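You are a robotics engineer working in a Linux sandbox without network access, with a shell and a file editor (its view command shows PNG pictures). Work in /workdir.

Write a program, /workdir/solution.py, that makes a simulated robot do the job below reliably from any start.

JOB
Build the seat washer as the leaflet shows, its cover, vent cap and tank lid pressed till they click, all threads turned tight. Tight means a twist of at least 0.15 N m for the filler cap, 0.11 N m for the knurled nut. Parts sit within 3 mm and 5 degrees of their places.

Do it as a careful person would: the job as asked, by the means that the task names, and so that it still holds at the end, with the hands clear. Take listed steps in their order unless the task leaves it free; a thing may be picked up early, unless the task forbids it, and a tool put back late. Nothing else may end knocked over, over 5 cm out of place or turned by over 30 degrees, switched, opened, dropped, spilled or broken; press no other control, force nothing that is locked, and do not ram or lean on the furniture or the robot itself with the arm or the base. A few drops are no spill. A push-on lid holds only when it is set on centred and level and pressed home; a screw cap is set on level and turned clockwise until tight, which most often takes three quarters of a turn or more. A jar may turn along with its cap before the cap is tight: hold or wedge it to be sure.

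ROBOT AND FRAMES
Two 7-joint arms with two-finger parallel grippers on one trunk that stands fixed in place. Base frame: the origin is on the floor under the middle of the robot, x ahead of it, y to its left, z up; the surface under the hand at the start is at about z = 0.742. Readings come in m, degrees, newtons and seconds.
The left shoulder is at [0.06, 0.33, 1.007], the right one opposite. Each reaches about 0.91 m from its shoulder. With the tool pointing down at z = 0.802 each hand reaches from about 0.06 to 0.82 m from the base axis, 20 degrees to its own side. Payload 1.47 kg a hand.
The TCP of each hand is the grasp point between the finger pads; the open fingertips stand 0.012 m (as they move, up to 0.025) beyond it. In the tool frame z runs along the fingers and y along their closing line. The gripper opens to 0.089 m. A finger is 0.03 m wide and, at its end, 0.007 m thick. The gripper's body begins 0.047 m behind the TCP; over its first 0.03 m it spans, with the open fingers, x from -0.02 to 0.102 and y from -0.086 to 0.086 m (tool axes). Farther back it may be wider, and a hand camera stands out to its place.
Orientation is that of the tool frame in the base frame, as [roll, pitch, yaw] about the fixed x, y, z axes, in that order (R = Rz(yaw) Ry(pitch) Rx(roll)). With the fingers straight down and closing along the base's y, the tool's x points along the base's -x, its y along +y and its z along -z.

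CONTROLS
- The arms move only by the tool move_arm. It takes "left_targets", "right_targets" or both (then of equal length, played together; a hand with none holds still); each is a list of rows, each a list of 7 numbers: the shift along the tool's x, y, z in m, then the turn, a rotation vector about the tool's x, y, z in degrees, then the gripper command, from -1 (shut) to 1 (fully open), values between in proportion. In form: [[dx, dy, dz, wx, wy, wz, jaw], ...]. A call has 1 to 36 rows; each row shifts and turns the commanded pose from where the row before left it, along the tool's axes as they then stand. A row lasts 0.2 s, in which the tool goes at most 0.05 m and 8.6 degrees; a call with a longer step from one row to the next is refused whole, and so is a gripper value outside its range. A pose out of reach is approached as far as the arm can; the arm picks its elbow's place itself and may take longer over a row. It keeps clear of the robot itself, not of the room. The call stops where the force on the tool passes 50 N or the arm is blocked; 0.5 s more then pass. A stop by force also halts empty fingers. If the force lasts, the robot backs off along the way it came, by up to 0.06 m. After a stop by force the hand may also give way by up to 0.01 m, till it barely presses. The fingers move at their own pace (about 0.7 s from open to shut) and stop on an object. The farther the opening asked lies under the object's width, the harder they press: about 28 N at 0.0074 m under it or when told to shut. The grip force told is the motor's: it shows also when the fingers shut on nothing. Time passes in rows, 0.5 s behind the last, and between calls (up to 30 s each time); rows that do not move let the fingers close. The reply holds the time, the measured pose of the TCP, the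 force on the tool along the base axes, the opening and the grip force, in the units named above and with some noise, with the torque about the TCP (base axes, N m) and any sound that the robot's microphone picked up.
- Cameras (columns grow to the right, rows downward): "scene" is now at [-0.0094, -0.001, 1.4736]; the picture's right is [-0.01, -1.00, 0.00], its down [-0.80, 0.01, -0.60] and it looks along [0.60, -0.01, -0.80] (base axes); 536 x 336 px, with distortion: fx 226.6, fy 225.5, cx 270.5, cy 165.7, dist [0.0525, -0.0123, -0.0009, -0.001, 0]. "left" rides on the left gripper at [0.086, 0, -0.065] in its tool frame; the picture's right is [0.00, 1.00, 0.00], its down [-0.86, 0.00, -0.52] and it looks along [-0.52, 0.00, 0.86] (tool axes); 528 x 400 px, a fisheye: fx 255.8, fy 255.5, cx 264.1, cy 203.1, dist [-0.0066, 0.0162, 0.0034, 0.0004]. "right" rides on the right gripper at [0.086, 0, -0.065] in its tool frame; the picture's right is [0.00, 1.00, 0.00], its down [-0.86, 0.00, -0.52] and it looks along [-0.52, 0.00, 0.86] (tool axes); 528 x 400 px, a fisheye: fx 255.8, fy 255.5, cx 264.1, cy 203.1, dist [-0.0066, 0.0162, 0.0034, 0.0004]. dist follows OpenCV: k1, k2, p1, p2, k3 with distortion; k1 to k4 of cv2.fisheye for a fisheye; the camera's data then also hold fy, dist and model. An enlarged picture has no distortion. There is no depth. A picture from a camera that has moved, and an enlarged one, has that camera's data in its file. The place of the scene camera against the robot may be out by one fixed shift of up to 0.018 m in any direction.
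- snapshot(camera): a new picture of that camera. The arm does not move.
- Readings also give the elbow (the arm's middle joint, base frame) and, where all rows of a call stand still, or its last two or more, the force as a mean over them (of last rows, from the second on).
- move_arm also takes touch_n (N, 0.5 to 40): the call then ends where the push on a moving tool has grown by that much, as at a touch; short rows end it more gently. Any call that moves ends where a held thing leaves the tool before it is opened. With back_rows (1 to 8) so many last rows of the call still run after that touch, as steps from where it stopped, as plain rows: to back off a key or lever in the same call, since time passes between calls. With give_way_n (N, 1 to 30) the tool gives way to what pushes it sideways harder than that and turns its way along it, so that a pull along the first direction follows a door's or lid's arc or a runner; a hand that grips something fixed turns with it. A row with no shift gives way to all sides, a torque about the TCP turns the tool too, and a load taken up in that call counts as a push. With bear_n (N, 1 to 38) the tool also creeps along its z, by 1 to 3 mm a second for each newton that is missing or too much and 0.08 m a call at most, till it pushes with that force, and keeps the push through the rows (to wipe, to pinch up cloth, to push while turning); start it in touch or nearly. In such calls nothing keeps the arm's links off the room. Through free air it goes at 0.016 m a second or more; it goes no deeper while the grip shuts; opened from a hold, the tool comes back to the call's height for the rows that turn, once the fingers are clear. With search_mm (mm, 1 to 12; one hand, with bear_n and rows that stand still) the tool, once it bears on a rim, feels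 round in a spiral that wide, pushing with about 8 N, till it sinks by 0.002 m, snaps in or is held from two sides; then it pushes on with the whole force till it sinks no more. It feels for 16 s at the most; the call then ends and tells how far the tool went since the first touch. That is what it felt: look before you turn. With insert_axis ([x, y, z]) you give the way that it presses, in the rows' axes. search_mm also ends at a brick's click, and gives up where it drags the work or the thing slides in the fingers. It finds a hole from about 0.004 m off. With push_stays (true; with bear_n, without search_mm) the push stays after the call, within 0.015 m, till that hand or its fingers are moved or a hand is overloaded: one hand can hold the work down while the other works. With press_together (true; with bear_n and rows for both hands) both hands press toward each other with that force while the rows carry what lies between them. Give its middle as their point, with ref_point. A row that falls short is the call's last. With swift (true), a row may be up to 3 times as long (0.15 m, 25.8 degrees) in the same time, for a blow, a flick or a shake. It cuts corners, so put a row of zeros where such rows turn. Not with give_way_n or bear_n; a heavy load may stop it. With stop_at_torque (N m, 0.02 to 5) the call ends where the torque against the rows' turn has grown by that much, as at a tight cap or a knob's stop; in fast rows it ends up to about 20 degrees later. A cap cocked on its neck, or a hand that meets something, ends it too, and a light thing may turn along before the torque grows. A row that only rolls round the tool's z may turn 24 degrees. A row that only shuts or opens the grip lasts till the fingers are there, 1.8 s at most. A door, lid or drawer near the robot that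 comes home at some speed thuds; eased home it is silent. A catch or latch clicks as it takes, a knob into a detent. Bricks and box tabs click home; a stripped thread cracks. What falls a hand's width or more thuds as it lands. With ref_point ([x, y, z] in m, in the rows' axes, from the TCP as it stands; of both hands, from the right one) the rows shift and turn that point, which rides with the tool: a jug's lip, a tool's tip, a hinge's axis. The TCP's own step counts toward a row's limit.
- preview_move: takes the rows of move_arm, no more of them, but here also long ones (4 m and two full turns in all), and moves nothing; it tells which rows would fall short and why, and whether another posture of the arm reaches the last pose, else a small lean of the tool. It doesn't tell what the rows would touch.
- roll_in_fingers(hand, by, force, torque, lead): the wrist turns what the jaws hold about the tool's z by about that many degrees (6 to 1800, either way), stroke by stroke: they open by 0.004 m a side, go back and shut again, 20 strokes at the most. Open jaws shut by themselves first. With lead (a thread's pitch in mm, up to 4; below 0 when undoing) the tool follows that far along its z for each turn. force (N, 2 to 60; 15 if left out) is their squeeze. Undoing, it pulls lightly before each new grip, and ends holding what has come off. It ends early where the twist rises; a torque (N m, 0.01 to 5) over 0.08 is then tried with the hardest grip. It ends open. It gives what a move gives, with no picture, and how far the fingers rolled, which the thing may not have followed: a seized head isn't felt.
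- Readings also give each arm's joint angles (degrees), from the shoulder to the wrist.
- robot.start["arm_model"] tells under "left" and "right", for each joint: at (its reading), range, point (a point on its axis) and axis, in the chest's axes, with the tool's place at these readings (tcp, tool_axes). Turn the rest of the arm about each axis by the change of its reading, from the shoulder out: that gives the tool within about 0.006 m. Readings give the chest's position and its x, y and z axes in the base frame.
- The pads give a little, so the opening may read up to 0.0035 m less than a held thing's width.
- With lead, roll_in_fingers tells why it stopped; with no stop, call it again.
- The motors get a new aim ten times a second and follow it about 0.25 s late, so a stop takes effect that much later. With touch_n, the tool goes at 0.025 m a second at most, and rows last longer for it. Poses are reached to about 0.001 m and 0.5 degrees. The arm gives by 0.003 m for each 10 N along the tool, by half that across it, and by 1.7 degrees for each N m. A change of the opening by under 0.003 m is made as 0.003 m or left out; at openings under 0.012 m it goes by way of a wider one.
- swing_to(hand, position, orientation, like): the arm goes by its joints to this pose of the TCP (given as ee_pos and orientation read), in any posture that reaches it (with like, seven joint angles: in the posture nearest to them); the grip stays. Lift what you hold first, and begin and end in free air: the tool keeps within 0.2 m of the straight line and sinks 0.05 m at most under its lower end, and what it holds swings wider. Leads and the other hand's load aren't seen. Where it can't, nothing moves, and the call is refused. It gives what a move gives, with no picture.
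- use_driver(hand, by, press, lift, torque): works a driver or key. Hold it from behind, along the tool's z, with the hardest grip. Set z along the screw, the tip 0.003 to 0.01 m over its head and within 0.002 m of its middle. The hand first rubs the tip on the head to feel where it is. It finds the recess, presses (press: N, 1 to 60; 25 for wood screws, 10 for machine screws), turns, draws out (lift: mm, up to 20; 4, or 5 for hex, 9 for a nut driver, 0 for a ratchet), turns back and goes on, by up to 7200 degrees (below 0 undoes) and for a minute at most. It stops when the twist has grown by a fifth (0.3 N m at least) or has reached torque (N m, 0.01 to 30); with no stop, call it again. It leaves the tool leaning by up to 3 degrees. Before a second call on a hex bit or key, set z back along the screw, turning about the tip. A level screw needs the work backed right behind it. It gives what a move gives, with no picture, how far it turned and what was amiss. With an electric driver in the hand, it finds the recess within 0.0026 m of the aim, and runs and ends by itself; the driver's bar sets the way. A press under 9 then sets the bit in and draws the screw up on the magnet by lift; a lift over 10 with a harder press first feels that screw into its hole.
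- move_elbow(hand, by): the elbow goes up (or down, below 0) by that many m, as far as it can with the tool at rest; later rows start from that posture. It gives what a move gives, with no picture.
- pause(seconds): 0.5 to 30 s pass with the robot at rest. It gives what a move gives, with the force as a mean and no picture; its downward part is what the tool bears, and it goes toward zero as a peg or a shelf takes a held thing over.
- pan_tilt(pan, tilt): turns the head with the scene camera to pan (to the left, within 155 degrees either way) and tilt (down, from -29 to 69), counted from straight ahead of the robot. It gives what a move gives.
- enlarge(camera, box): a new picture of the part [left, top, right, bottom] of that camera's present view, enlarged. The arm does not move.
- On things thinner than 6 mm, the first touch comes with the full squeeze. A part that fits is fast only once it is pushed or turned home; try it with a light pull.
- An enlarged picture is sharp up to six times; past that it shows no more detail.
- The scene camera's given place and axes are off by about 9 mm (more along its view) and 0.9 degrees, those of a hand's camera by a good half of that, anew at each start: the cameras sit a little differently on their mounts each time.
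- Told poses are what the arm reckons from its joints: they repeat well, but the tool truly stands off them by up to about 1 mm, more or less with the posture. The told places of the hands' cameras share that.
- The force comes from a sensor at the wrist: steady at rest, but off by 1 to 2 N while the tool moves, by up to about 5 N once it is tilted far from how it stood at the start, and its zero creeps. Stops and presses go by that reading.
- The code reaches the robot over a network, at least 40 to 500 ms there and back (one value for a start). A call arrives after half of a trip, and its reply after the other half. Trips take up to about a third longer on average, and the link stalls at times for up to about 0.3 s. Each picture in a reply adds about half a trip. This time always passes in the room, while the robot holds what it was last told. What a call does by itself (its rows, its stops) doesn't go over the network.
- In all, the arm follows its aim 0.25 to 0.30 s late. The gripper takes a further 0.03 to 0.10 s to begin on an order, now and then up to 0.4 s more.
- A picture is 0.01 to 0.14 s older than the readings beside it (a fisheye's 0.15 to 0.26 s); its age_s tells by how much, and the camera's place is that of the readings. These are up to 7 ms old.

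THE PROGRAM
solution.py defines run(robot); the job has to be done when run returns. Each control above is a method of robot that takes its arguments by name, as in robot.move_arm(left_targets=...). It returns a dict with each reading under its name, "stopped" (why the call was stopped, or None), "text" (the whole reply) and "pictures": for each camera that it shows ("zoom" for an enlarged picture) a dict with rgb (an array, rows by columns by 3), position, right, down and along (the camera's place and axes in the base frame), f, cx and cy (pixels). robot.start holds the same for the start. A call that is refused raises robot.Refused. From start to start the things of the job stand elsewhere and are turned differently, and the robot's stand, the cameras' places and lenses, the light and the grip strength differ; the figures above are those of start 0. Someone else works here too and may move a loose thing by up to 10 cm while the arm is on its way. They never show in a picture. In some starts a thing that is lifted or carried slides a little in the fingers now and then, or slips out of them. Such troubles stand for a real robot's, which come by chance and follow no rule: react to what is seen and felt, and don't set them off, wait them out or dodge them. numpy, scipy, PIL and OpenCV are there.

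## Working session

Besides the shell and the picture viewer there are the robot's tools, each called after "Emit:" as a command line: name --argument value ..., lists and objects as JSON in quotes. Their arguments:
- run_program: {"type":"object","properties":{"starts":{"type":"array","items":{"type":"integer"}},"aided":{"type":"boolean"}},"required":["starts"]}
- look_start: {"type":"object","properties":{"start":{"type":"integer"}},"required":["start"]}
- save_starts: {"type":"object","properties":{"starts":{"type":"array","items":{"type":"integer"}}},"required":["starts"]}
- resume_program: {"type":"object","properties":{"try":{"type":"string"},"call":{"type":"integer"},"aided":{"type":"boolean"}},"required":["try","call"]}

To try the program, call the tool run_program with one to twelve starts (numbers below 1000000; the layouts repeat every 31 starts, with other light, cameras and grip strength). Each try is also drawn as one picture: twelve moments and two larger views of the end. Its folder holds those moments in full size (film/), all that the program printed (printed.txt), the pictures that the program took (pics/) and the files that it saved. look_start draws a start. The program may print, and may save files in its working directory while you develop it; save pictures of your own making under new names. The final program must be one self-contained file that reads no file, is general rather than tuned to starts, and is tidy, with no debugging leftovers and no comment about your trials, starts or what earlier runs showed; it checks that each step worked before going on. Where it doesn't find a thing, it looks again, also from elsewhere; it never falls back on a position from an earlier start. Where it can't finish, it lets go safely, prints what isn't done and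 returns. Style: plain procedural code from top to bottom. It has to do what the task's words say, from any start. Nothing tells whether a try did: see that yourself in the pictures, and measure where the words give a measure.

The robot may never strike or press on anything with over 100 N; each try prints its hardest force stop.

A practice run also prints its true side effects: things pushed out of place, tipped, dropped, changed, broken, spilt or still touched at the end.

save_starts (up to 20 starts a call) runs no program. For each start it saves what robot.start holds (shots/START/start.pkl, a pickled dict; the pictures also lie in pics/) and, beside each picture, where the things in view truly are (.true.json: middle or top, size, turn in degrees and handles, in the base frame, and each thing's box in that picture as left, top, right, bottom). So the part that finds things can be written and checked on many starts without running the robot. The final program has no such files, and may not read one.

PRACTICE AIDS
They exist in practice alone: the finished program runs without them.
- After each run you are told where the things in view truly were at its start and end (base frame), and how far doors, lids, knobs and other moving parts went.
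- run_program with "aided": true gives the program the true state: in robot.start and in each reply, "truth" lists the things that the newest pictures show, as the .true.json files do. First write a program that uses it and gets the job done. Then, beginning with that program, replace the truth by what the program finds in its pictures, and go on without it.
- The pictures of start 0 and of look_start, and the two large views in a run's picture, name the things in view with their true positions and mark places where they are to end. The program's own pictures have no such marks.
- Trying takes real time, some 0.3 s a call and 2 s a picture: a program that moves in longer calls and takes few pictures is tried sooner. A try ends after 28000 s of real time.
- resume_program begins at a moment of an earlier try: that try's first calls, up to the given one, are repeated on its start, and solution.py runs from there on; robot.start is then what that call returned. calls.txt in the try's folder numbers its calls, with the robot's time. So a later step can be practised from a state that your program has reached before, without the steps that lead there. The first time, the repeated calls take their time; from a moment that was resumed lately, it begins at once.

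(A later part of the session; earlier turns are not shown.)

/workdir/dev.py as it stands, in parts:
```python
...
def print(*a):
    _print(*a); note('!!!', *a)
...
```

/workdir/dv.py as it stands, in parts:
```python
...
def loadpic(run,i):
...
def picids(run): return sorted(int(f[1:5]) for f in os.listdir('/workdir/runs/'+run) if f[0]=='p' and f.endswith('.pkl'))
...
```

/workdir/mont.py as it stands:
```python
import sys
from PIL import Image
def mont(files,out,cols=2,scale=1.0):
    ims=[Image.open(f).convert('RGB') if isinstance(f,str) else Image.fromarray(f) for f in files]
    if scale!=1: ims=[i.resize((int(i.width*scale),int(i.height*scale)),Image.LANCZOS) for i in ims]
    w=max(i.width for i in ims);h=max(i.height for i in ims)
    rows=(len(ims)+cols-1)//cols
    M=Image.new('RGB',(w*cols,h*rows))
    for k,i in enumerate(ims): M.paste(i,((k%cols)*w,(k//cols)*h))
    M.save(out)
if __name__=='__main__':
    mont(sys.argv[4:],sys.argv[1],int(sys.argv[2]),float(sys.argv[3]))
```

Emit:
run_program --starts '[16,17,18,19,20,21,22,23,24,25,26,27]' --aided false

```text
start 16: the program ran to its end; ended at 638 s after 308 calls; force stops 0; side effects: none; picture: runs/041_start16/film.png
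truly, at the start (base frame, m): washer base middle [0.648, -0.153, 0.766], turned -86.0 degrees; tank seal middle [0.424, -0.136, 0.746], turned -85.0 degrees; clean tank middle [0.684, 0.099, 0.799], turned -35.0 degrees; strainer middle [0.776, 0.172, 0.753], turned 86.0 degrees; waste tank middle [0.806, -0.432, 0.79], turned 79.0 degrees; float middle [0.498, -0.163, 0.751], turned -98.0 degrees; motor boot middle [0.523, 0.186, 0.76], turned 45.0 degrees; motor middle [0.769, -0.013, 0.782], turned 54.0 degrees; impeller middle [0.467, -0.032, 0.748], turned -108.0 degrees; foam filter middle [0.482, -0.246, 0.751], turned 87.0 degrees; brush nozzle middle [0.715, -0.363, 0.786], turned -2.0 degrees; filler cap middle [0.555, 0.068, 0.754], turned 85.0 degrees; tank lid middle [0.611, -0.449, 0.756], turned 17.0 degrees; knurled nut middle [0.513, -0.089, 0.748], turned -177.0 degrees; motor cover middle [0.705, -0.451, 0.771], turned -86.0 degrees; vent cap middle [0.461, -0.427, 0.753], turned -164.0 degrees
truly, at the end (base frame, m): washer base middle [0.648, -0.153, 0.766], turned -86.0 degrees; tank seal middle [0.641, -0.059, 0.77], turned -53.0 degrees; tank seal middle [0.655, -0.247, 0.77], turned -153.0 degrees; clean tank middle [0.684, 0.099, 0.799], turned -35.0 degrees; strainer middle [0.776, 0.172, 0.753], turned 86.0 degrees; waste tank middle [0.806, -0.432, 0.79], turned 79.0 degrees; float middle [0.498, -0.163, 0.751], turned -98.0 degrees; motor boot middle [0.649, -0.153, 0.784], turned 58.0 degrees; motor middle [0.649, -0.153, 0.811], turned 44.0 degrees; impeller middle [0.649, -0.152, 0.834], turned -58.0 degrees; foam filter middle [0.482, -0.246, 0.751], turned 87.0 degrees; brush nozzle middle [0.715, -0.363, 0.786], turned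 -2.0 degrees; filler cap middle [0.555, 0.068, 0.754], turned 85.0 degrees; tank lid middle [0.611, -0.449, 0.756], turned 17.0 degrees; knurled nut middle [0.649, -0.153, 0.846], turned 168.0 degrees; motor cover middle [0.705, -0.451, 0.771], turned -86.0 degrees
cover: it lies the other way round
cover: the fingers met something
cover: the fingers met something
cover: the fingers met something
cover: the fingers met something
cover: the fingers met something
cover: the fingers met something
cover: the fingers met something
cover: the fingers met something
cover: the fingers met something
Giving up: the cover can't be fitted.
Not done: cover, foam, vent, clean, strainer, cap, waste, float, lid, nozzle, the last check

start 17: the program ran to its end; ended at 1403 s after 568 calls; force stops 0; side effects: none; picture: runs/041_start17/film.png
truly, at the start (base frame, m): washer base middle [0.642, -0.123, 0.766], turned -91.0 degrees; tank seal middle [0.537, 0.048, 0.746], turned 156.0 degrees; tank seal middle [0.527, 0.167, 0.746], turned 29.0 degrees; clean tank middle [0.779, 0.16, 0.799], turned -21.0 degrees; strainer middle [0.765, -0.067, 0.753], turned 38.0 degrees; waste tank middle [0.704, -0.404, 0.79], turned -164.0 degrees; float middle [0.746, -0.306, 0.751], turned 131.0 degrees; motor boot middle [0.693, 0.113, 0.76], turned 9.0 degrees; motor middle [0.436, -0.166, 0.782], turned 174.0 degrees; impeller middle [0.607, 0.071, 0.748], turned -50.0 degrees; foam filter middle [0.442, -0.092, 0.751], turned -52.0 degrees; brush nozzle middle [0.608, -0.311, 0.786], turned 119.0 degrees; filler cap middle [0.463, 0.168, 0.754], turned 168.0 degrees; tank lid middle [0.479, -0.478, 0.756], turned 85.0 degrees; knurled nut middle [0.767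, -0.146, 0.748], turned 166.0 degrees; motor cover middle [0.483, -0.262, 0.771], turned -44.0 degrees
truly, at the end (base frame, m): washer base middle [0.643, -0.123, 0.766], turned -91.0 degrees; tank seal middle [0.645, -0.029, 0.77], turned -159.0 degrees; tank seal middle [0.641, -0.217, 0.77], turned 69.0 degrees; clean tank middle [0.645, -0.029, 0.832], turned -90.0 degrees; waste tank middle [0.641, -0.216, 0.823], turned -91.0 degrees; float middle [0.64, -0.215, 0.85], turned 157.0 degrees; motor boot middle [0.642, -0.123, 0.784], turned -30.0 degrees; motor middle [0.642, -0.122, 0.811], turned -135.0 degrees; impeller middle [0.643, -0.123, 0.834], turned -105.0 degrees; foam filter middle [0.643, -0.123, 0.871], turned -67.0 degrees; brush nozzle middle [0.591, -0.121, 0.81], turned 90.0 degrees; filler cap middle [0.645, -0.029, 0.889], turned -114.0 degrees; tank lid middle [0.641, -0.216, 0.878], turned 89.0 degrees; knurled nut middle [0.642, -0.122, 0.846], turned 127.0 degrees; motor cover middle [0.643, -0.123, 0.818], turned 178.0 degrees; vent cap middle [0.643, -0.123, 0.874], turned 124.0 degrees
cover: it doesn't go in
The seat washer is built.

start 18: the program ran to its end; ended at 1079 s after 535 calls; force stops 0; side effects: none; picture: runs/041_start18/film.png
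truly, at the start (base frame, m): washer base middle [0.698, -0.021, 0.766], turned -91.0 degrees; tank seal middle [0.728, 0.153, 0.746], turned 142.0 degrees; tank seal middle [0.459, 0.13, 0.746], turned -177.0 degrees; clean tank middle [0.754, 0.273, 0.799], turned 139.0 degrees; strainer middle [0.5, 0.071, 0.753], turned -150.0 degrees; waste tank middle [0.835, -0.349, 0.79], turned -124.0 degrees; float middle [0.536, -0.317, 0.751], turned 52.0 degrees; motor boot middle [0.635, 0.185, 0.76], turned 166.0 degrees; motor middle [0.552, 0.197, 0.782], turned 138.0 degrees; impeller middle [0.476, -0.047, 0.748], turned 88.0 degrees; foam filter middle [0.579, 0.063, 0.751], turned -8.0 degrees; brush nozzle middle [0.793, -0.207, 0.786], turned -79.0 degrees; filler cap middle [0.694, -0.212, 0.754], turned -125.0 degrees; tank lid middle [0.71, -0.305, 0.756], turned 93.0 degrees; knurled nut middle [0.808, 0.146, 0.748], turned -4.0 degrees; motor cover middle [0.537, -0.128, 0.771], turned -11.0 degrees
truly, at the end (base frame, m): washer base middle [0.699, -0.021, 0.766], turned -91.0 degrees; tank seal middle [0.698, -0.115, 0.77], turned -172.0 degrees; tank seal middle [0.7, 0.073, 0.77], turned -175.0 degrees; clean tank middle [0.7, 0.073, 0.832], turned -90.0 degrees; strainer middle [0.7, 0.073, 0.885], turned -134.0 degrees; waste tank middle [0.697, -0.115, 0.823], turned -91.0 degrees; float middle [0.698, -0.114, 0.85], turned 96.0 degrees; motor boot middle [0.699, -0.021, 0.784], turned 127.0 degrees; motor middle [0.699, -0.021, 0.811], turned 125.0 degrees; impeller middle [0.698, -0.021, 0.834], turned 17.0 degrees; foam filter middle [0.698, -0.021, 0.871], turned 20.0 degrees; brush nozzle middle [0.647, -0.02, 0.81], turned -91.0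 degrees; filler cap middle [0.7, 0.073, 0.889], turned -122.0 degrees; tank lid middle [0.697, -0.115, 0.878], turned 89.0 degrees; knurled nut middle [0.699, -0.021, 0.846], turned -56.0 degrees; motor cover middle [0.699, -0.021, 0.818], turned -165.0 degrees
The seat washer is built.

start 19: the program ran to its end; ended at 1137 s after 509 calls; force stops 0; side effects: none; picture: runs/041_start19/film.png
truly, at the start (base frame, m): washer base middle [0.648, -0.023, 0.766], turned -92.0 degrees; tank seal middle [0.553, 0.154, 0.746], turned -164.0 degrees; tank seal middle [0.508, 0.259, 0.746], turned 132.0 degrees; clean tank middle [0.74, 0.275, 0.799], turned -132.0 degrees; strainer middle [0.466, -0.008, 0.753], turned 67.0 degrees; waste tank middle [0.731, -0.345, 0.79], turned -65.0 degrees; float middle [0.524, -0.374, 0.751], turned 144.0 degrees; motor boot middle [0.531, 0.073, 0.76], turned 87.0 degrees; motor middle [0.732, 0.159, 0.782], turned -2.0 degrees; impeller middle [0.604, -0.21, 0.748], turned 150.0 degrees; foam filter middle [0.464, -0.179, 0.751], turned 106.0 degrees; brush nozzle middle [0.761, -0.192, 0.786], turned 119.0 degrees; filler cap middle [0.769, 0.092, 0.754], turned -121.0 degrees; tank lid middle [0.619, -0.339, 0.756], turned -6.0 degrees; knurled nut middle [0.437, 0.223, 0.748], turned -75.0 degrees; motor cover middle [0.472, -0.092, 0.771], turned 172.0 degrees
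truly, at the end (base frame, m): washer base middle [0.649, -0.023, 0.766], turned -92.0 degrees; tank seal middle [0.645, -0.118, 0.77], turned 130.0 degrees; tank seal middle [0.652, 0.07, 0.77], turned 145.0 degrees; clean tank middle [0.653, 0.07, 0.832], turned -91.0 degrees; strainer middle [0.652, 0.071, 0.885], turned 94.0 degrees; waste tank middle [0.645, -0.118, 0.823], turned -92.0 degrees; float middle [0.644, -0.119, 0.85], turned 172.0 degrees; motor boot middle [0.649, -0.024, 0.784], turned 93.0 degrees; motor middle [0.65, -0.024, 0.811], turned 40.0 degrees; impeller middle [0.65, -0.024, 0.834], turned 118.0 degrees; foam filter middle [0.65, -0.024, 0.871], turned 119.0 degrees; brush nozzle middle [0.597, -0.021, 0.81], turned 89.0 degrees; filler cap middle [0.653, 0.07, 0.889], turned -120.0 degrees; tank lid middle [0.645, -0.118, 0.878], turned -92.0 degrees; knurled nut middle [0.65, -0.024, 0.846], turned -68.0 degrees; motor cover middle [0.649, -0.023, 0.818], turned 132.0 degrees
The seat washer is built.

start 20: the program ran to its end; ended at 1494 s after 711 calls; force stops 0; side effects: none; picture: runs/041_start20/film.png
truly, at the start (base frame, m): washer base middle [0.695, -0.09, 0.766], turned -90.0 degrees; tank seal middle [0.58, -0.037, 0.746], turned 7.0 degrees; tank seal middle [0.504, 0.066, 0.746], turned 28.0 degrees; clean tank middle [0.645, 0.237, 0.799], turned -9.0 degrees; strainer middle [0.718, 0.108, 0.753], turned -74.0 degrees; waste tank middle [0.746, -0.406, 0.79], turned 133.0 degrees; float middle [0.585, -0.381, 0.751], turned -37.0 degrees; motor boot middle [0.658, 0.116, 0.76], turned -169.0 degrees; motor middle [0.485, 0.134, 0.782], turned 2.0 degrees; impeller middle [0.544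, -0.182, 0.748], turned 176.0 degrees; foam filter middle [0.507, -0.111, 0.751], turned -115.0 degrees; brush nozzle middle [0.811, 0.009, 0.786], turned 104.0 degrees; filler cap middle [0.552, 0.142, 0.754], turned -60.0 degrees; tank lid middle [0.849, -0.386, 0.756], turned 175.0 degrees; knurled nut middle [0.493, -0.324, 0.748], turned 173.0 degrees; motor cover middle [0.622, -0.284, 0.771], turned 114.0 degrees
truly, at the end (base frame, m): washer base middle [0.695, -0.09, 0.766], turned -90.0 degrees; tank seal middle [0.695, 0.004, 0.77], turned 68.0 degrees; tank seal middle [0.695, -0.184, 0.77], turned -2.0 degrees; clean tank middle [0.696, 0.004, 0.832], turned 91.0 degrees; strainer middle [0.696, 0.004, 0.885], turned -60.0 degrees; waste tank middle [0.696, -0.184, 0.823], turned 90.0 degrees; float middle [0.696, -0.183, 0.85], turned -8.0 degrees; motor boot middle [0.695, -0.09, 0.784], turned 147.0 degrees; motor middle [0.695, -0.091, 0.811], turned 57.0 degrees; impeller middle [0.695, -0.09, 0.834], turned 148.0 degrees; foam filter middle [0.695, -0.09, 0.871], turned -131.0 degrees; brush nozzle middle [0.811, 0.009, 0.786], turned 104.0 degrees; filler cap middle [0.696, 0.004, 0.889], turned -84.0 degrees; tank lid middle [0.696, -0.184, 0.879], turned -90.0 degrees; knurled nut middle [0.695, -0.091, 0.846], turned -83.0 degrees; motor cover middle [0.695, -0.09, 0.818], turned -154.0 degrees
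cover: the arm can't reach there
nozzle: no hand can get at it
nozzle: no hand can get at it
nozzle: no hand can get at it
nozzle: no hand can get at it
nozzle: no hand can get at it
nozzle: no hand can get at it
nozzle: no hand can get at it
nozzle: no hand can get at it
nozzle: no hand can get at it
nozzle: no hand can get at it
Giving up: the nozzle can't be fitted.
Not done: nozzle, the last check

start 21: the program ran to its end; ended at 1080 s after 538 calls; force stops 0; side effects: none; picture: runs/041_start21/film.png
truly, at the start (base frame, m): washer base middle [0.595, -0.09, 0.766], turned -90.0 degrees; tank seal middle [0.644, 0.077, 0.746], turned -6.0 degrees; tank seal middle [0.575, 0.125, 0.746], turned -110.0 degrees; clean tank middle [0.544, 0.224, 0.799], turned 0.0 degrees; strainer middle [0.455, -0.013, 0.753], turned -31.0 degrees; waste tank middle [0.688, -0.346, 0.79], turned 40.0 degrees; float middle [0.374, -0.133, 0.751], turned -9.0 degrees; motor boot middle [0.662, 0.172, 0.76], turned -128.0 degrees; motor middle [0.436, 0.17, 0.782], turned 174.0 degrees; impeller middle [0.403, 0.066, 0.748], turned -73.0 degrees; foam filter middle [0.436, -0.251, 0.751], turned 154.0 degrees; brush nozzle middle [0.712, 0.018, 0.786], turned 22.0 degrees; filler cap middle [0.393, -0.037, 0.754], turned 11.0 degrees; tank lid middle [0.567, -0.382, 0.756], turned -165.0 degrees; knurled nut middle [0.515, -0.282, 0.748], turned 11.0 degrees; motor cover middle [0.456, -0.151, 0.771], turned 77.0 degrees
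truly, at the end (base frame, m): washer base middle [0.595, -0.09, 0.766], turned -90.0 degrees; tank seal middle [0.596, -0.184, 0.77], turned -37.0 degrees; tank seal middle [0.595, 0.005, 0.77], turned -112.0 degrees; clean tank middle [0.595, 0.004, 0.832], turned 91.0 degrees; strainer middle [0.596, 0.005, 0.885], turned -62.0 degrees; waste tank middle [0.596, -0.183, 0.823], turned 90.0 degrees; float middle [0.596, -0.182, 0.85], turned 51.0 degrees; motor boot middle [0.596, -0.089, 0.784], turned -136.0 degrees; motor middle [0.596, -0.089, 0.811], turned -172.0 degrees; impeller middle [0.596, -0.089, 0.834], turned -73.0 degrees; foam filter middle [0.596, -0.09, 0.871], turned 170.0 degrees; brush nozzle middle [0.544, -0.09, 0.81], turned -90.0 degrees; filler cap middle [0.595, 0.004, 0.889], turned -15.0 degrees; tank lid middle [0.596, -0.183, 0.878], turned 90.0 degrees; knurled nut middle [0.596, -0.089, 0.846], turned 18.0 degrees; motor cover middle [0.595, -0.09, 0.818], turned -150.0 degrees
The seat washer is built.

start 22: the program ran to its end; ended at 1057 s after 523 calls; force stops 0; side effects: none; picture: runs/041_start22/film.png
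truly, at the start (base frame, m): washer base middle [0.695, -0.04, 0.766], turned -90.0 degrees; tank seal middle [0.623, 0.246, 0.746], turned 96.0 degrees; tank seal middle [0.496, 0.072, 0.746], turned 102.0 degrees; clean tank middle [0.733, 0.177, 0.799], turned 62.0 degrees; strainer middle [0.567, 0.202, 0.753], turned 86.0 degrees; waste tank middle [0.838, -0.353, 0.79], turned -129.0 degrees; float middle [0.478, -0.135, 0.751], turned -169.0 degrees; motor boot middle [0.489, 0.197, 0.76], turned -139.0 degrees; motor middle [0.61, 0.142, 0.782], turned 94.0 degrees; impeller middle [0.557, 0.075, 0.748], turned -87.0 degrees; foam filter middle [0.733, -0.32, 0.751], turned -175.0 degrees; brush nozzle middle [0.663, -0.231, 0.786], turned 101.0 degrees; filler cap middle [0.804, 0.053, 0.754], turned -173.0 degrees; tank lid middle [0.569, -0.349, 0.756], turned 110.0 degrees; knurled nut middle [0.511, -0.191, 0.748], turned 8.0 degrees; motor cover middle [0.553, -0.075, 0.771], turned -125.0 degrees
truly, at the end (base frame, m): washer base middle [0.695, -0.04, 0.766], turned -90.0 degrees; tank seal middle [0.695, -0.134, 0.77], turned -145.0 degrees; tank seal middle [0.695, 0.054, 0.77], turned 60.0 degrees; clean tank middle [0.696, 0.053, 0.832], turned 90.0 degrees; strainer middle [0.696, 0.053, 0.885], turned 86.0 degrees; waste tank middle [0.838, -0.353, 0.79], turned -129.0 degrees; float middle [0.478, -0.135, 0.751], turned -169.0 degrees; motor boot middle [0.696, -0.04, 0.784], turned -153.0 degrees; motor middle [0.696, -0.04, 0.811], turned 63.0 degrees; impeller middle [0.696, -0.041, 0.834], turned -73.0 degrees; foam filter middle [0.695, -0.04, 0.871], turned 178.0 degrees; brush nozzle middle [0.663, -0.231, 0.786], turned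 101.0 degrees; filler cap middle [0.804, 0.053, 0.754], turned -173.0 degrees; tank lid middle [0.569, -0.349, 0.756], turned 110.0 degrees; knurled nut middle [0.696, -0.04, 0.846], turned -60.0 degrees; motor cover middle [0.695, -0.04, 0.818], turned 134.0 degrees
cap: no hand can get at it
cap: no hand can get at it
cap: no hand can get at it
cap: no hand can get at it
cap: no hand can get at it
cap: no hand can get at it
cap: no hand can get at it
cap: no hand can get at it
cap: no hand can get at it
cap: no hand can get at it
Giving up: the cap can't be fitted.
Not done: cap, waste, float, lid, nozzle, the last check

start 23: the program ran to its end; ended at 1280 s after 615 calls; force stops 0; side effects: none; picture: runs/041_start23/film.png
truly, at the start (base frame, m): washer base middle [0.67, -0.111, 0.766], turned -177.0 degrees; tank seal middle [0.594, 0.267, 0.746], turned 22.0 degrees; tank seal middle [0.641, 0.238, 0.746], turned -165.0 degrees; clean tank middle [0.74, 0.234, 0.799], turned -137.0 degrees; strainer middle [0.746, 0.121, 0.753], turned 84.0 degrees; waste tank middle [0.762, -0.344, 0.79], turned 171.0 degrees; float middle [0.701, -0.23, 0.751], turned 149.0 degrees; motor boot middle [0.532, 0.157, 0.76], turned 83.0 degrees; motor middle [0.662, 0.007, 0.782], turned 157.0 degrees; impeller middle [0.509, 0.262, 0.748], turned -8.0 degrees; foam filter middle [0.486, -0.174, 0.751], turned 89.0 degrees; brush nozzle middle [0.488, -0.081, 0.786], turned -167.0 degrees; filler cap middle [0.752, 0.017, 0.754], turned 129.0 degrees; tank lid middle [0.602, -0.288, 0.756], turned -110.0 degrees; knurled nut middle [0.624, 0.136, 0.748], turned -124.0 degrees; motor cover middle [0.542, 0.049, 0.771], turned 150.0 degrees
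truly, at the end (base frame, m): washer base middle [0.67, -0.11, 0.766], turned -177.0 degrees; tank seal middle [0.764, -0.106, 0.77], turned -155.0 degrees; tank seal middle [0.576, -0.115, 0.77], turned -143.0 degrees; clean tank middle [0.764, -0.106, 0.832], turned -176.0 degrees; strainer middle [0.765, -0.106, 0.885], turned -180.0 degrees; waste tank middle [0.577, -0.114, 0.823], turned -177.0 degrees; float middle [0.577, -0.115, 0.85], turned 165.0 degrees; motor boot middle [0.67, -0.11, 0.784], turned 22.0 degrees; motor middle [0.67, -0.11, 0.811], turned 91.0 degrees; impeller middle [0.67, -0.11, 0.834], turned -40.0 degrees; foam filter middle [0.67, -0.11, 0.871], turned 138.0 degrees; brush nozzle middle [0.668, -0.058, 0.81], turned 2.0 degrees; filler cap middle [0.764, -0.106, 0.889], turned 89.0 degrees; tank lid middle [0.577, -0.114, 0.88], turned 3.0 degrees; knurled nut middle [0.67, -0.11, 0.846], turned -120.0 degrees; motor cover middle [0.67, -0.11, 0.818], turned -163.0 degrees
impeller: it isn't where it was
The seat washer is built.

start 24: the program ran to its end; ended at 1060 s after 512 calls; force stops 0; side effects: none; picture: runs/041_start24/film.png
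truly, at the start (base frame, m): washer base middle [0.626, -0.041, 0.766], turned -90.0 degrees; tank seal middle [0.529, 0.289, 0.746], turned 71.0 degrees; tank seal middle [0.674, 0.143, 0.746], turned 164.0 degrees; clean tank middle [0.712, 0.298, 0.799], turned 179.0 degrees; strainer middle [0.745, 0.135, 0.753], turned -122.0 degrees; waste tank middle [0.757, -0.343, 0.79], turned 29.0 degrees; float middle [0.431, -0.23, 0.751], turned 146.0 degrees; motor boot middle [0.461, 0.16, 0.76], turned 146.0 degrees; motor middle [0.742, 0.067, 0.782], turned -46.0 degrees; impeller middle [0.433, 0.028, 0.748], turned -49.0 degrees; foam filter middle [0.749, -0.153, 0.751], turned -133.0 degrees; brush nozzle middle [0.485, -0.259, 0.786], turned 74.0 degrees; filler cap middle [0.6, 0.164, 0.754], turned -59.0 degrees; tank lid middle [0.584, -0.263, 0.756], turned 148.0 degrees; knurled nut middle [0.541, 0.157, 0.748], turned 21.0 degrees; motor cover middle [0.447, -0.139, 0.771], turned 30.0 degrees
truly, at the end (base frame, m): washer base middle [0.627, -0.041, 0.766], turned -90.0 degrees; tank seal middle [0.626, -0.135, 0.77], turned -141.0 degrees; tank seal middle [0.627, 0.052, 0.77], turned -165.0 degrees; clean tank middle [0.627, 0.053, 0.832], turned -89.0 degrees; strainer middle [0.627, 0.052, 0.885], turned -92.0 degrees; waste tank middle [0.627, -0.135, 0.823], turned 90.0 degrees; float middle [0.628, -0.135, 0.85], turned 102.0 degrees; motor boot middle [0.627, -0.041, 0.784], turned 124.0 degrees; motor middle [0.626, -0.041, 0.811], turned -16.0 degrees; impeller middle [0.626, -0.041, 0.834], turned -47.0 degrees; foam filter middle [0.626, -0.042, 0.871], turned 153.0 degrees; brush nozzle middle [0.575, -0.041, 0.81], turned -90.0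 degrees; filler cap middle [0.627, 0.053, 0.889], turned -157.0 degrees; tank lid middle [0.627, -0.135, 0.878], turned -90.0 degrees; knurled nut middle [0.626, -0.041, 0.846], turned -41.0 degrees; motor cover middle [0.627, -0.041, 0.818], turned -150.0 degrees
The seat washer is built.

start 25: the program ran to its end; ended at 1099 s after 539 calls; force stops 0; side effects: none; picture: runs/041_start25/film.png
truly, at the start (base frame, m): washer base middle [0.645, -0.14, 0.766], turned -90.0 degrees; tank seal middle [0.522, 0.116, 0.746], turned -116.0 degrees; tank seal middle [0.689, 0.038, 0.746], turned 171.0 degrees; clean tank middle [0.614, 0.13, 0.799], turned -137.0 degrees; strainer middle [0.525, -0.166, 0.753], turned -39.0 degrees; waste tank middle [0.736, -0.388, 0.79], turned 88.0 degrees; float middle [0.588, -0.334, 0.751], turned -62.0 degrees; motor boot middle [0.456, 0.024, 0.76], turned -173.0 degrees; motor middle [0.532, -0.005, 0.782], turned -119.0 degrees; impeller middle [0.758, -0.157, 0.748], turned 169.0 degrees; foam filter middle [0.511, -0.32, 0.751], turned -99.0 degrees; brush nozzle middle [0.43, -0.319, 0.786], turned -75.0 degrees; filler cap middle [0.777, 0.031, 0.754], turned -66.0 degrees; tank lid middle [0.569, -0.437, 0.756], turned 161.0 degrees; knurled nut middle [0.441, -0.043, 0.748], turned 120.0 degrees; motor cover middle [0.5, -0.232, 0.771], turned 0.0 degrees
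truly, at the end (base frame, m): washer base middle [0.645, -0.14, 0.766], turned -90.0 degrees; tank seal middle [0.645, -0.046, 0.77], turned 65.0 degrees; tank seal middle [0.646, -0.234, 0.77], turned 158.0 degrees; clean tank middle [0.646, -0.046, 0.832], turned -89.0 degrees; strainer middle [0.645, -0.046, 0.885], turned 21.0 degrees; waste tank middle [0.646, -0.234, 0.823], turned 90.0 degrees; float middle [0.646, -0.234, 0.85], turned 88.0 degrees; motor boot middle [0.646, -0.14, 0.784], turned 154.0 degrees; motor middle [0.646, -0.14, 0.811], turned -60.0 degrees; impeller middle [0.646, -0.14, 0.834], turned -129.0 degrees; foam filter middle [0.645, -0.14, 0.871], turned -112.0 degrees; brush nozzle middle [0.593, -0.14, 0.81], turned -90.0 degrees; filler cap middle [0.646, -0.046, 0.889], turned -45.0 degrees; tank lid middle [0.645, -0.233, 0.88], turned 90.0 degrees; knurled nut middle [0.646, -0.14, 0.846], turned -122.0 degrees; motor cover middle [0.645, -0.14, 0.818], turned -150.0 degrees
nut: it isn't where it was
The seat washer is built.

start 26: the program ran to its end; ended at 1175 s after 550 calls; force stops 0; side effects: none; picture: runs/041_start26/film.png
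truly, at the start (base frame, m): washer base middle [0.645, -0.14, 0.766], turned -90.0 degrees; tank seal middle [0.684, 0.095, 0.746], turned 70.0 degrees; tank seal middle [0.773, 0.035, 0.746], turned 88.0 degrees; clean tank middle [0.782, 0.138, 0.799], turned 116.0 degrees; strainer middle [0.597, 0.1, 0.753], turned 176.0 degrees; waste tank middle [0.724, -0.377, 0.79], turned 121.0 degrees; float middle [0.518, -0.173, 0.751], turned 94.0 degrees; motor boot middle [0.522, 0.072, 0.76], turned 22.0 degrees; motor middle [0.535, -0.105, 0.782], turned -93.0 degrees; impeller middle [0.525, -0.027, 0.748], turned -88.0 degrees; foam filter middle [0.452, -0.153, 0.751], turned -108.0 degrees; brush nozzle middle [0.758, -0.166, 0.786], turned 55.0 degrees; filler cap middle [0.471, 0.155, 0.754], turned -101.0 degrees; tank lid middle [0.584, -0.457, 0.756], turned -89.0 degrees; knurled nut middle [0.627, -0.351, 0.748], turned 74.0 degrees; motor cover middle [0.551, -0.341, 0.771], turned -107.0 degrees
truly, at the end (base frame, m): washer base middle [0.646, -0.14, 0.766], turned -90.0 degrees; tank seal middle [0.646, -0.234, 0.77], turned -164.0 degrees; tank seal middle [0.646, -0.045, 0.77], turned 132.0 degrees; clean tank middle [0.646, -0.045, 0.832], turned 90.0 degrees; strainer middle [0.646, -0.045, 0.885], turned 161.0 degrees; waste tank middle [0.646, -0.233, 0.823], turned 90.0 degrees; float middle [0.646, -0.233, 0.85], turned 139.0 degrees; motor boot middle [0.646, -0.139, 0.784], turned -23.0 degrees; motor middle [0.645, -0.138, 0.811], turned -4.0 degrees; impeller middle [0.645, -0.138, 0.834], turned 5.0 degrees; foam filter middle [0.646, -0.139, 0.871], turned -79.0 degrees; brush nozzle middle [0.594, -0.139, 0.81], turned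 90.0 degrees; filler cap middle [0.646, -0.045, 0.889], turned -20.0 degrees; tank lid middle [0.646, -0.233, 0.878], turned -90.0 degrees; knurled nut middle [0.645, -0.138, 0.846], turned -175.0 degrees; motor cover middle [0.646, -0.14, 0.818], turned -165.0 degrees
cover: it lies the other way round
The seat washer is built.

start 27: the program ran to its end; ended at 1365 s after 528 calls; force stops 0; side effects: none; picture: runs/041_start27/film.png
truly, at the start (base frame, m): washer base middle [0.61, -0.045, 0.766], turned -85.0 degrees; tank seal middle [0.724, 0.107, 0.746], turned 70.0 degrees; tank seal middle [0.573, 0.144, 0.746], turned 99.0 degrees; clean tank middle [0.708, 0.206, 0.799], turned -33.0 degrees; strainer middle [0.41, 0.189, 0.753], turned 179.0 degrees; waste tank middle [0.392, -0.299, 0.79], turned -19.0 degrees; float middle [0.483, -0.004, 0.751], turned -35.0 degrees; motor boot middle [0.473, -0.081, 0.76], turned -98.0 degrees; motor middle [0.405, 0.091, 0.782], turned 98.0 degrees; impeller middle [0.413, -0.012, 0.748], turned 103.0 degrees; foam filter middle [0.637, -0.233, 0.751], turned 73.0 degrees; brush nozzle middle [0.725, -0.177, 0.786], turned 96.0 degrees; filler cap middle [0.499, 0.15, 0.754], turned -169.0 degrees; tank lid middle [0.527, -0.396, 0.756], turned 143.0 degrees; knurled nut middle [0.392, -0.125, 0.748], turned 99.0 degrees; motor cover middle [0.43, -0.187, 0.771], turned -4.0 degrees
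truly, at the end (base frame, m): washer base middle [0.611, -0.045, 0.766], turned -85.0 degrees; tank seal middle [0.618, -0.139, 0.77], turned 76.0 degrees; tank seal middle [0.603, 0.049, 0.77], turned 117.0 degrees; clean tank middle [0.604, 0.049, 0.832], turned -85.0 degrees; strainer middle [0.604, 0.049, 0.885], turned -146.0 degrees; waste tank middle [0.619, -0.138, 0.823], turned -85.0 degrees; float middle [0.619, -0.138, 0.85], turned -17.0 degrees; motor boot middle [0.611, -0.045, 0.784], turned -125.0 degrees; motor middle [0.612, -0.045, 0.811], turned 130.0 degrees; impeller middle [0.612, -0.044, 0.834], turned 165.0 degrees; foam filter middle [0.611, -0.044, 0.871], turned 18.0 degrees; brush nozzle middle [0.559, -0.049, 0.81], turned 94.0 degrees; filler cap middle [0.604, 0.049, 0.889], turned 155.0 degrees; tank lid middle [0.619, -0.138, 0.878], turned 95.0 degrees; knurled nut middle [0.612, -0.045, 0.846], turned 7.0 degrees; motor cover middle [0.611, -0.045, 0.818], turned -145.0 degrees
The seat washer is built.
```

```bash
cd /workdir
awk '/checkpoint cover/{f=1} f' runs/041_start16/log.txt | head -70 | cut -c1-220
```

```text
=== checkpoint cover call 244
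#245 520s move_ L 6  [632.8, -141.4, 991.9] F [0.1, 0.4, 0.4] Tz -0.03 g 54.8 0.0   
PLAN cover RELAY 34 right pinch 58 back 30 tilt 60 from [ 708. -504.  771.] roll 91 to [494. -13. 742.] roll -11
#246 525s swing L 0  [379.9, 500.0, 1042.3] F [0.3, 0.1, 0.7] Tz 0.02 g 54.8 0.0 J[-64, -36, 24, 137, 26, 68, -50]  
#247 528s swing R 0  [681.2, -415.1, 992.6] F [0.2, -1.1, -0.7] Tz 0.13 g 29.5 0.0 J[21, 14, -24, 110, -42, 34, -56]  
#248 531s move_ R 3  [681.1, -414.4, 991.6] F [-0.1, -1.0, -1.1] Tz 0.14 g 65.5 0.1   
#249 picture right
#250 533s move_ R 5  [680.5, -415.1, 871.6] F [0.3, -1.0, -0.8] Tz 0.1 g 65.5 0.0   
#251 535s move_ R 7 {'touch_n': 5} [680.6, -414.7, 847.3] F [0.1, -1.1, -0.6] Tz 0.14 g 65.5 0.1   
#252 picture right
   sight cover 0.79 d[ 1.35 -0.47  2.16] r[-0.79 -0.04 -0.06] [ 708.95 -504.44  773.06] tilt 90.8 yaw -86.9
   ends [np.float64(25.7), np.float64(8.0), np.float64(43.8), np.float64(20.8)]
!!! cover: it lies the other way round
#253 538s move_ R 6  [680.2, -415.0, 992.3] F [0.2, -1.0, -1.0] Tz 0.11 g 65.5 0.1   
PLAN cover final 46 right pinch 58 back 0 tilt 75 from [ 703. -407.  772.] roll 112 to [ 648. -153.  767.] roll 137
#254 542s swing R 0  [707.8, -488.4, 992.7] F [0.6, -1.3, -0.5] Tz 0.03 g 65.5 0.0 J[-21, 49, 4, 41, 10, 92, -111]  
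#255 543s move_ R 3  [708.0, -488.1, 992.2] F [0.8, -0.7, -0.8] Tz 0.03 g 71.6 0.1   
#256 picture right
#257 545s move_ R 5  [708.0, -488.2, 871.9] F [0.7, -1.1, -1.1] Tz 0.02 g 71.6 0.1   
#258 548s move_ R 11 {'touch_n': 5} [709.4, -489.3, 836.3] F [1.0, -1.1, -0.7] Tz 0.03 g 71.6 0.1 J[-20, 53, 4, 59, 10, 73, -114] stopped in row 11 (right hand): TOUCH 
!!! cover: the fingers met something
#259 550s move_ R 7  [709.5, -490.0, 991.8] F [0.7, -1.2, -0.4] Tz 0.03 g 71.6 0.1   
PLAN cover final 46 right pinch 58 back 0 tilt 75 from [ 703. -407.  772.] roll 112 to [ 648. -153.  767.] roll 137
#260 552s swing R 0  [708.2, -488.7, 992.3] F [1.0, -0.6, -1.0] Tz 0.04 g 71.6 0.1 J[-21, 50, 6, 40, 9, 92, -110]  
#261 554s move_ R 3  [708.2, -488.7, 992.2] F [0.9, -0.7, -0.9] Tz 0.03 g 71.6 0.1   
#262 picture right
#263 556s move_ R 5  [707.7, -488.2, 871.8] F [0.5, -1.1, -1.0] Tz 0.0 g 71.6 0.1   
#264 559s move_ R 11 {'touch_n': 5} [708.9, -489.2, 836.1] F [0.6, -1.0, -0.4] Tz 0.02 g 71.6 0.2 J[-21, 53, 6, 60, 9, 72, -114] stopped in row 11 (right hand): TOUCH 
!!! cover: the fingers met something
#265 561s move_ R 7  [709.5, -489.6, 991.9] F [0.6, -1.2, -1.2] Tz 0.02 g 71.6 0.0   
PLAN cover final 46 right pinch 58 back 0 tilt 75 from [ 703. -407.  772.] roll 112 to [ 648. -153.  767.] roll 137
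#266 563s swing R 0  [708.1, -488.4, 991.9] F [0.3, -1.3, -0.9] Tz 0.01 g 71.6 0.0 J[-22, 50, 7, 39, 8, 93, -110]  
#267 564s move_ R 3  [707.9, -488.4, 991.6] F [0.4, -1.6, -1.1] Tz 0.03 g 71.6 0.1   
#268 picture right
#269 567s move_ R 5  [708.2, -488.5, 871.5] F [0.4, -1.0, -0.7] Tz 0.0 g 71.6 0.1   
#270 570s move_ R 11 {'touch_n': 5} [709.6, -489.6, 836.0] F [0.6, -0.9, -0.8] Tz 0.02 g 71.6 0.0 J[-20, 53, 4, 59, 10, 73, -114] stopped in row 11 (right hand): TOUCH 
!!! cover: the fingers met something
#271 572s move_ R 7  [709.3, -490.1, 992.1] F [0.7, -0.8, -1.2] Tz 0.02 g 71.6 0.1   
PLAN cover final 46 right pinch 58 back 0 tilt 75 from [ 703. -407.  772.] roll 112 to [ 648. -153.  767.] roll 137
#272 574s swing R 0  [708.0, -488.6, 991.8] F [0.8, -1.3, -0.9] Tz 0.03 g 71.6 0.0 J[-21, 50, 6, 40, 10, 92, -111]  
#273 575s move_ R 3  [708.1, -488.5, 992.0] F [0.7, -1.4, -0.5] Tz 0.02 g 71.6 0.0   
#274 picture right
#275 577s move_ R 5  [708.0, -488.6, 872.0] F [0.9, -1.1, -0.5] Tz 0.03 g 71.6 0.1   
#276 580s move_ R 11 {'touch_n': 5} [709.3, -489.9, 836.1] F [0.4, -0.7, -0.4] Tz 0.01 g 71.6 0.1 J[-21, 53, 6, 60, 9, 72, -114] stopped in row 11 (right hand): TOUCH 
!!! cover: the fingers met something
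#277 582s move_ R 7  [709.6, -490.3, 992.3] F [0.7, -1.2, -0.3] Tz 0.03 g 71.6 0.1   
PLAN cover final 46 right pinch 58 back 0 tilt 75 from [ 703. -407.  772.] roll 112 to [ 648. -153.  767.] roll 137
#278 585s swing R 0  [707.8, -487.8, 991.8] F [0.2, -1.0, -0.7] Tz 0.01 g 71.6 0.1 J[-21, 50, 7, 40, 8, 92, -110]  
#279 586s move_ R 3  [708.0, -488.0, 992.0] F [0.2, -1.0, -0.6] Tz 0.03 g 71.6 0.1   
#280 picture right
#281 588s move_ R 5  [708.3, -488.6, 871.4] F [0.7, -1.2, -0.7] Tz 0.01 g 71.6 0.1   
#282 591s move_ R 11 {'touch_n': 5} [708.6, -489.1, 836.4] F [0.7, -1.2, -0.2] Tz 0.02 g 71.6 0.2 J[-20, 53, 4, 60, 10, 73, -115] stopped in row 11 (right hand): TOUCH 
!!! cover: the fingers met something
#283 593s move_ R 7  [708.5, -488.7, 991.7] F [0.6, -1.1, -0.7] Tz 0.03 g 71.6 0.0   
PLAN cover final 46 right pinch 58 back 0 tilt 75 from [ 703. -407.  772.] roll 112 to [ 648. -153.  767.] roll 137
#284 595s swing R 0  [708.4, -488.7, 991.5] F [0.6, -1.0, -0.8] Tz 0.02 g 71.6 0.1 J[-21, 49, 5, 42, 10, 91, -111]  
#285 596s move_ R 3  [708.4, -488.7, 991.5] F [0.6, -1.2, -0.7] Tz 0.02 g 71.6 0.1   
#286 picture right
#287 598s move_ R 5  [707.8, -488.9, 871.9] F [0.3, -0.9, -0.7] Tz 0.01 g 71.6 0.0   
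#288 601s move_ R 11 {'touch_n': 5} [709.4, -489.2, 836.2] F [0.7, -0.9, -0.6] Tz 0.02 g 71.6 0.1 J[-21, 53, 5, 60, 9, 72, -114] stopped in row 11 (right hand): TOUCH 
!!! cover: the fingers met something
#289 604s move_ R 7  [709.4, -489.1, 992.0] F [0.8, -1.2, -0.7] Tz 0.04 g 71.6 0.0   
PLAN cover final 46 right pinch 58 back 0 tilt 75 from [ 703. -407.  772.] roll 112 to [ 648. -153.  767.] roll 137
#290 606s swing R 0  [708.3, -487.8, 991.8] F [0.9, -0.6, -0.3] Tz 0.03 g 71.6 0.0 J[-21, 49, 7, 41, 9, 92, -111]  
#291 607s move_ R 3  [707.8, -488.4, 991.6] F [0.6, -1.2, -0.4] Tz 0.03 g 71.6 0.1   
#292 picture right
#293 609s move_ R 5  [708.2, -488.5, 871.9] F [0.3, -0.8, -0.8] Tz 0.02 g 71.6 0.0   
#294 612s move_ R 11 {'touch_n': 5} [709.5, -489.1, 836.6] F [0.2, -1.0, -0.2] Tz 0.0 g 71.6 0.2 J[-20, 53, 4, 59, 10, 73, -115] stopped in row 11 (right hand): TOUCH 
!!! cover: the fingers met something
#295 614s move_ R 7  [709.4, -489.3, 991.7] F [0.2, -0.8, -0.6] Tz 0.01 g 71.6 0.1   
```

View /workdir/runs/041_start16/film.png

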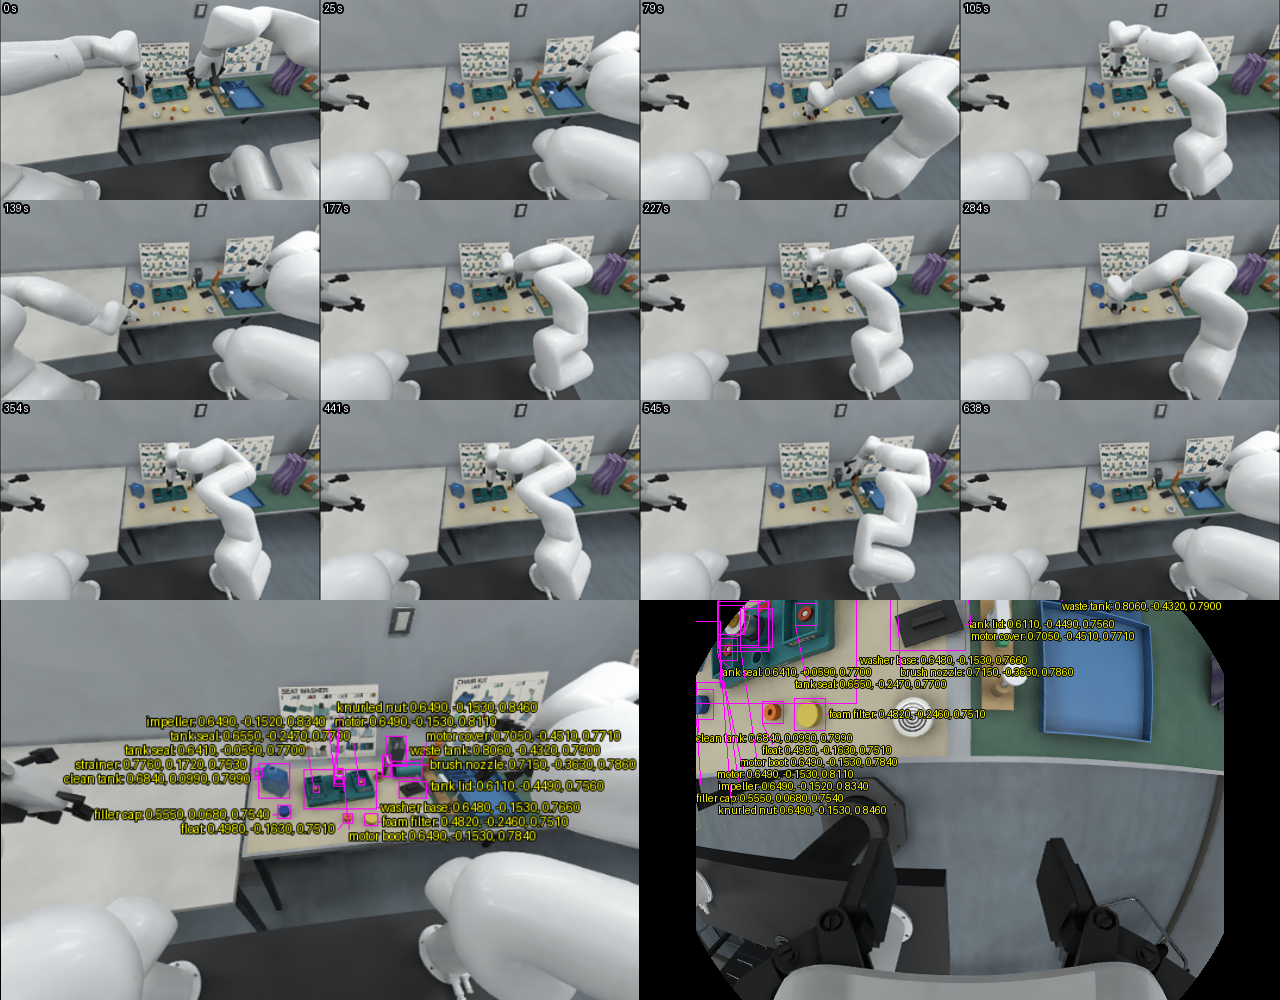

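```bash
cd /workdir; export OMP_NUM_THREADS=1; python3 - <<'EOF'
exec(open('dv.py').read())
run='041_start16';ids=picids(run);print(ids[:14])
mont([loadpic(run,i)['rgb'] for i in (ids[7],ids[8],249,252,256)],'v.png',3,0.8)
EOF
```

```text
[2, 4, 6, 8, 12, 15, 19, 22, 25, 28, 31, 34, 40, 46]
```

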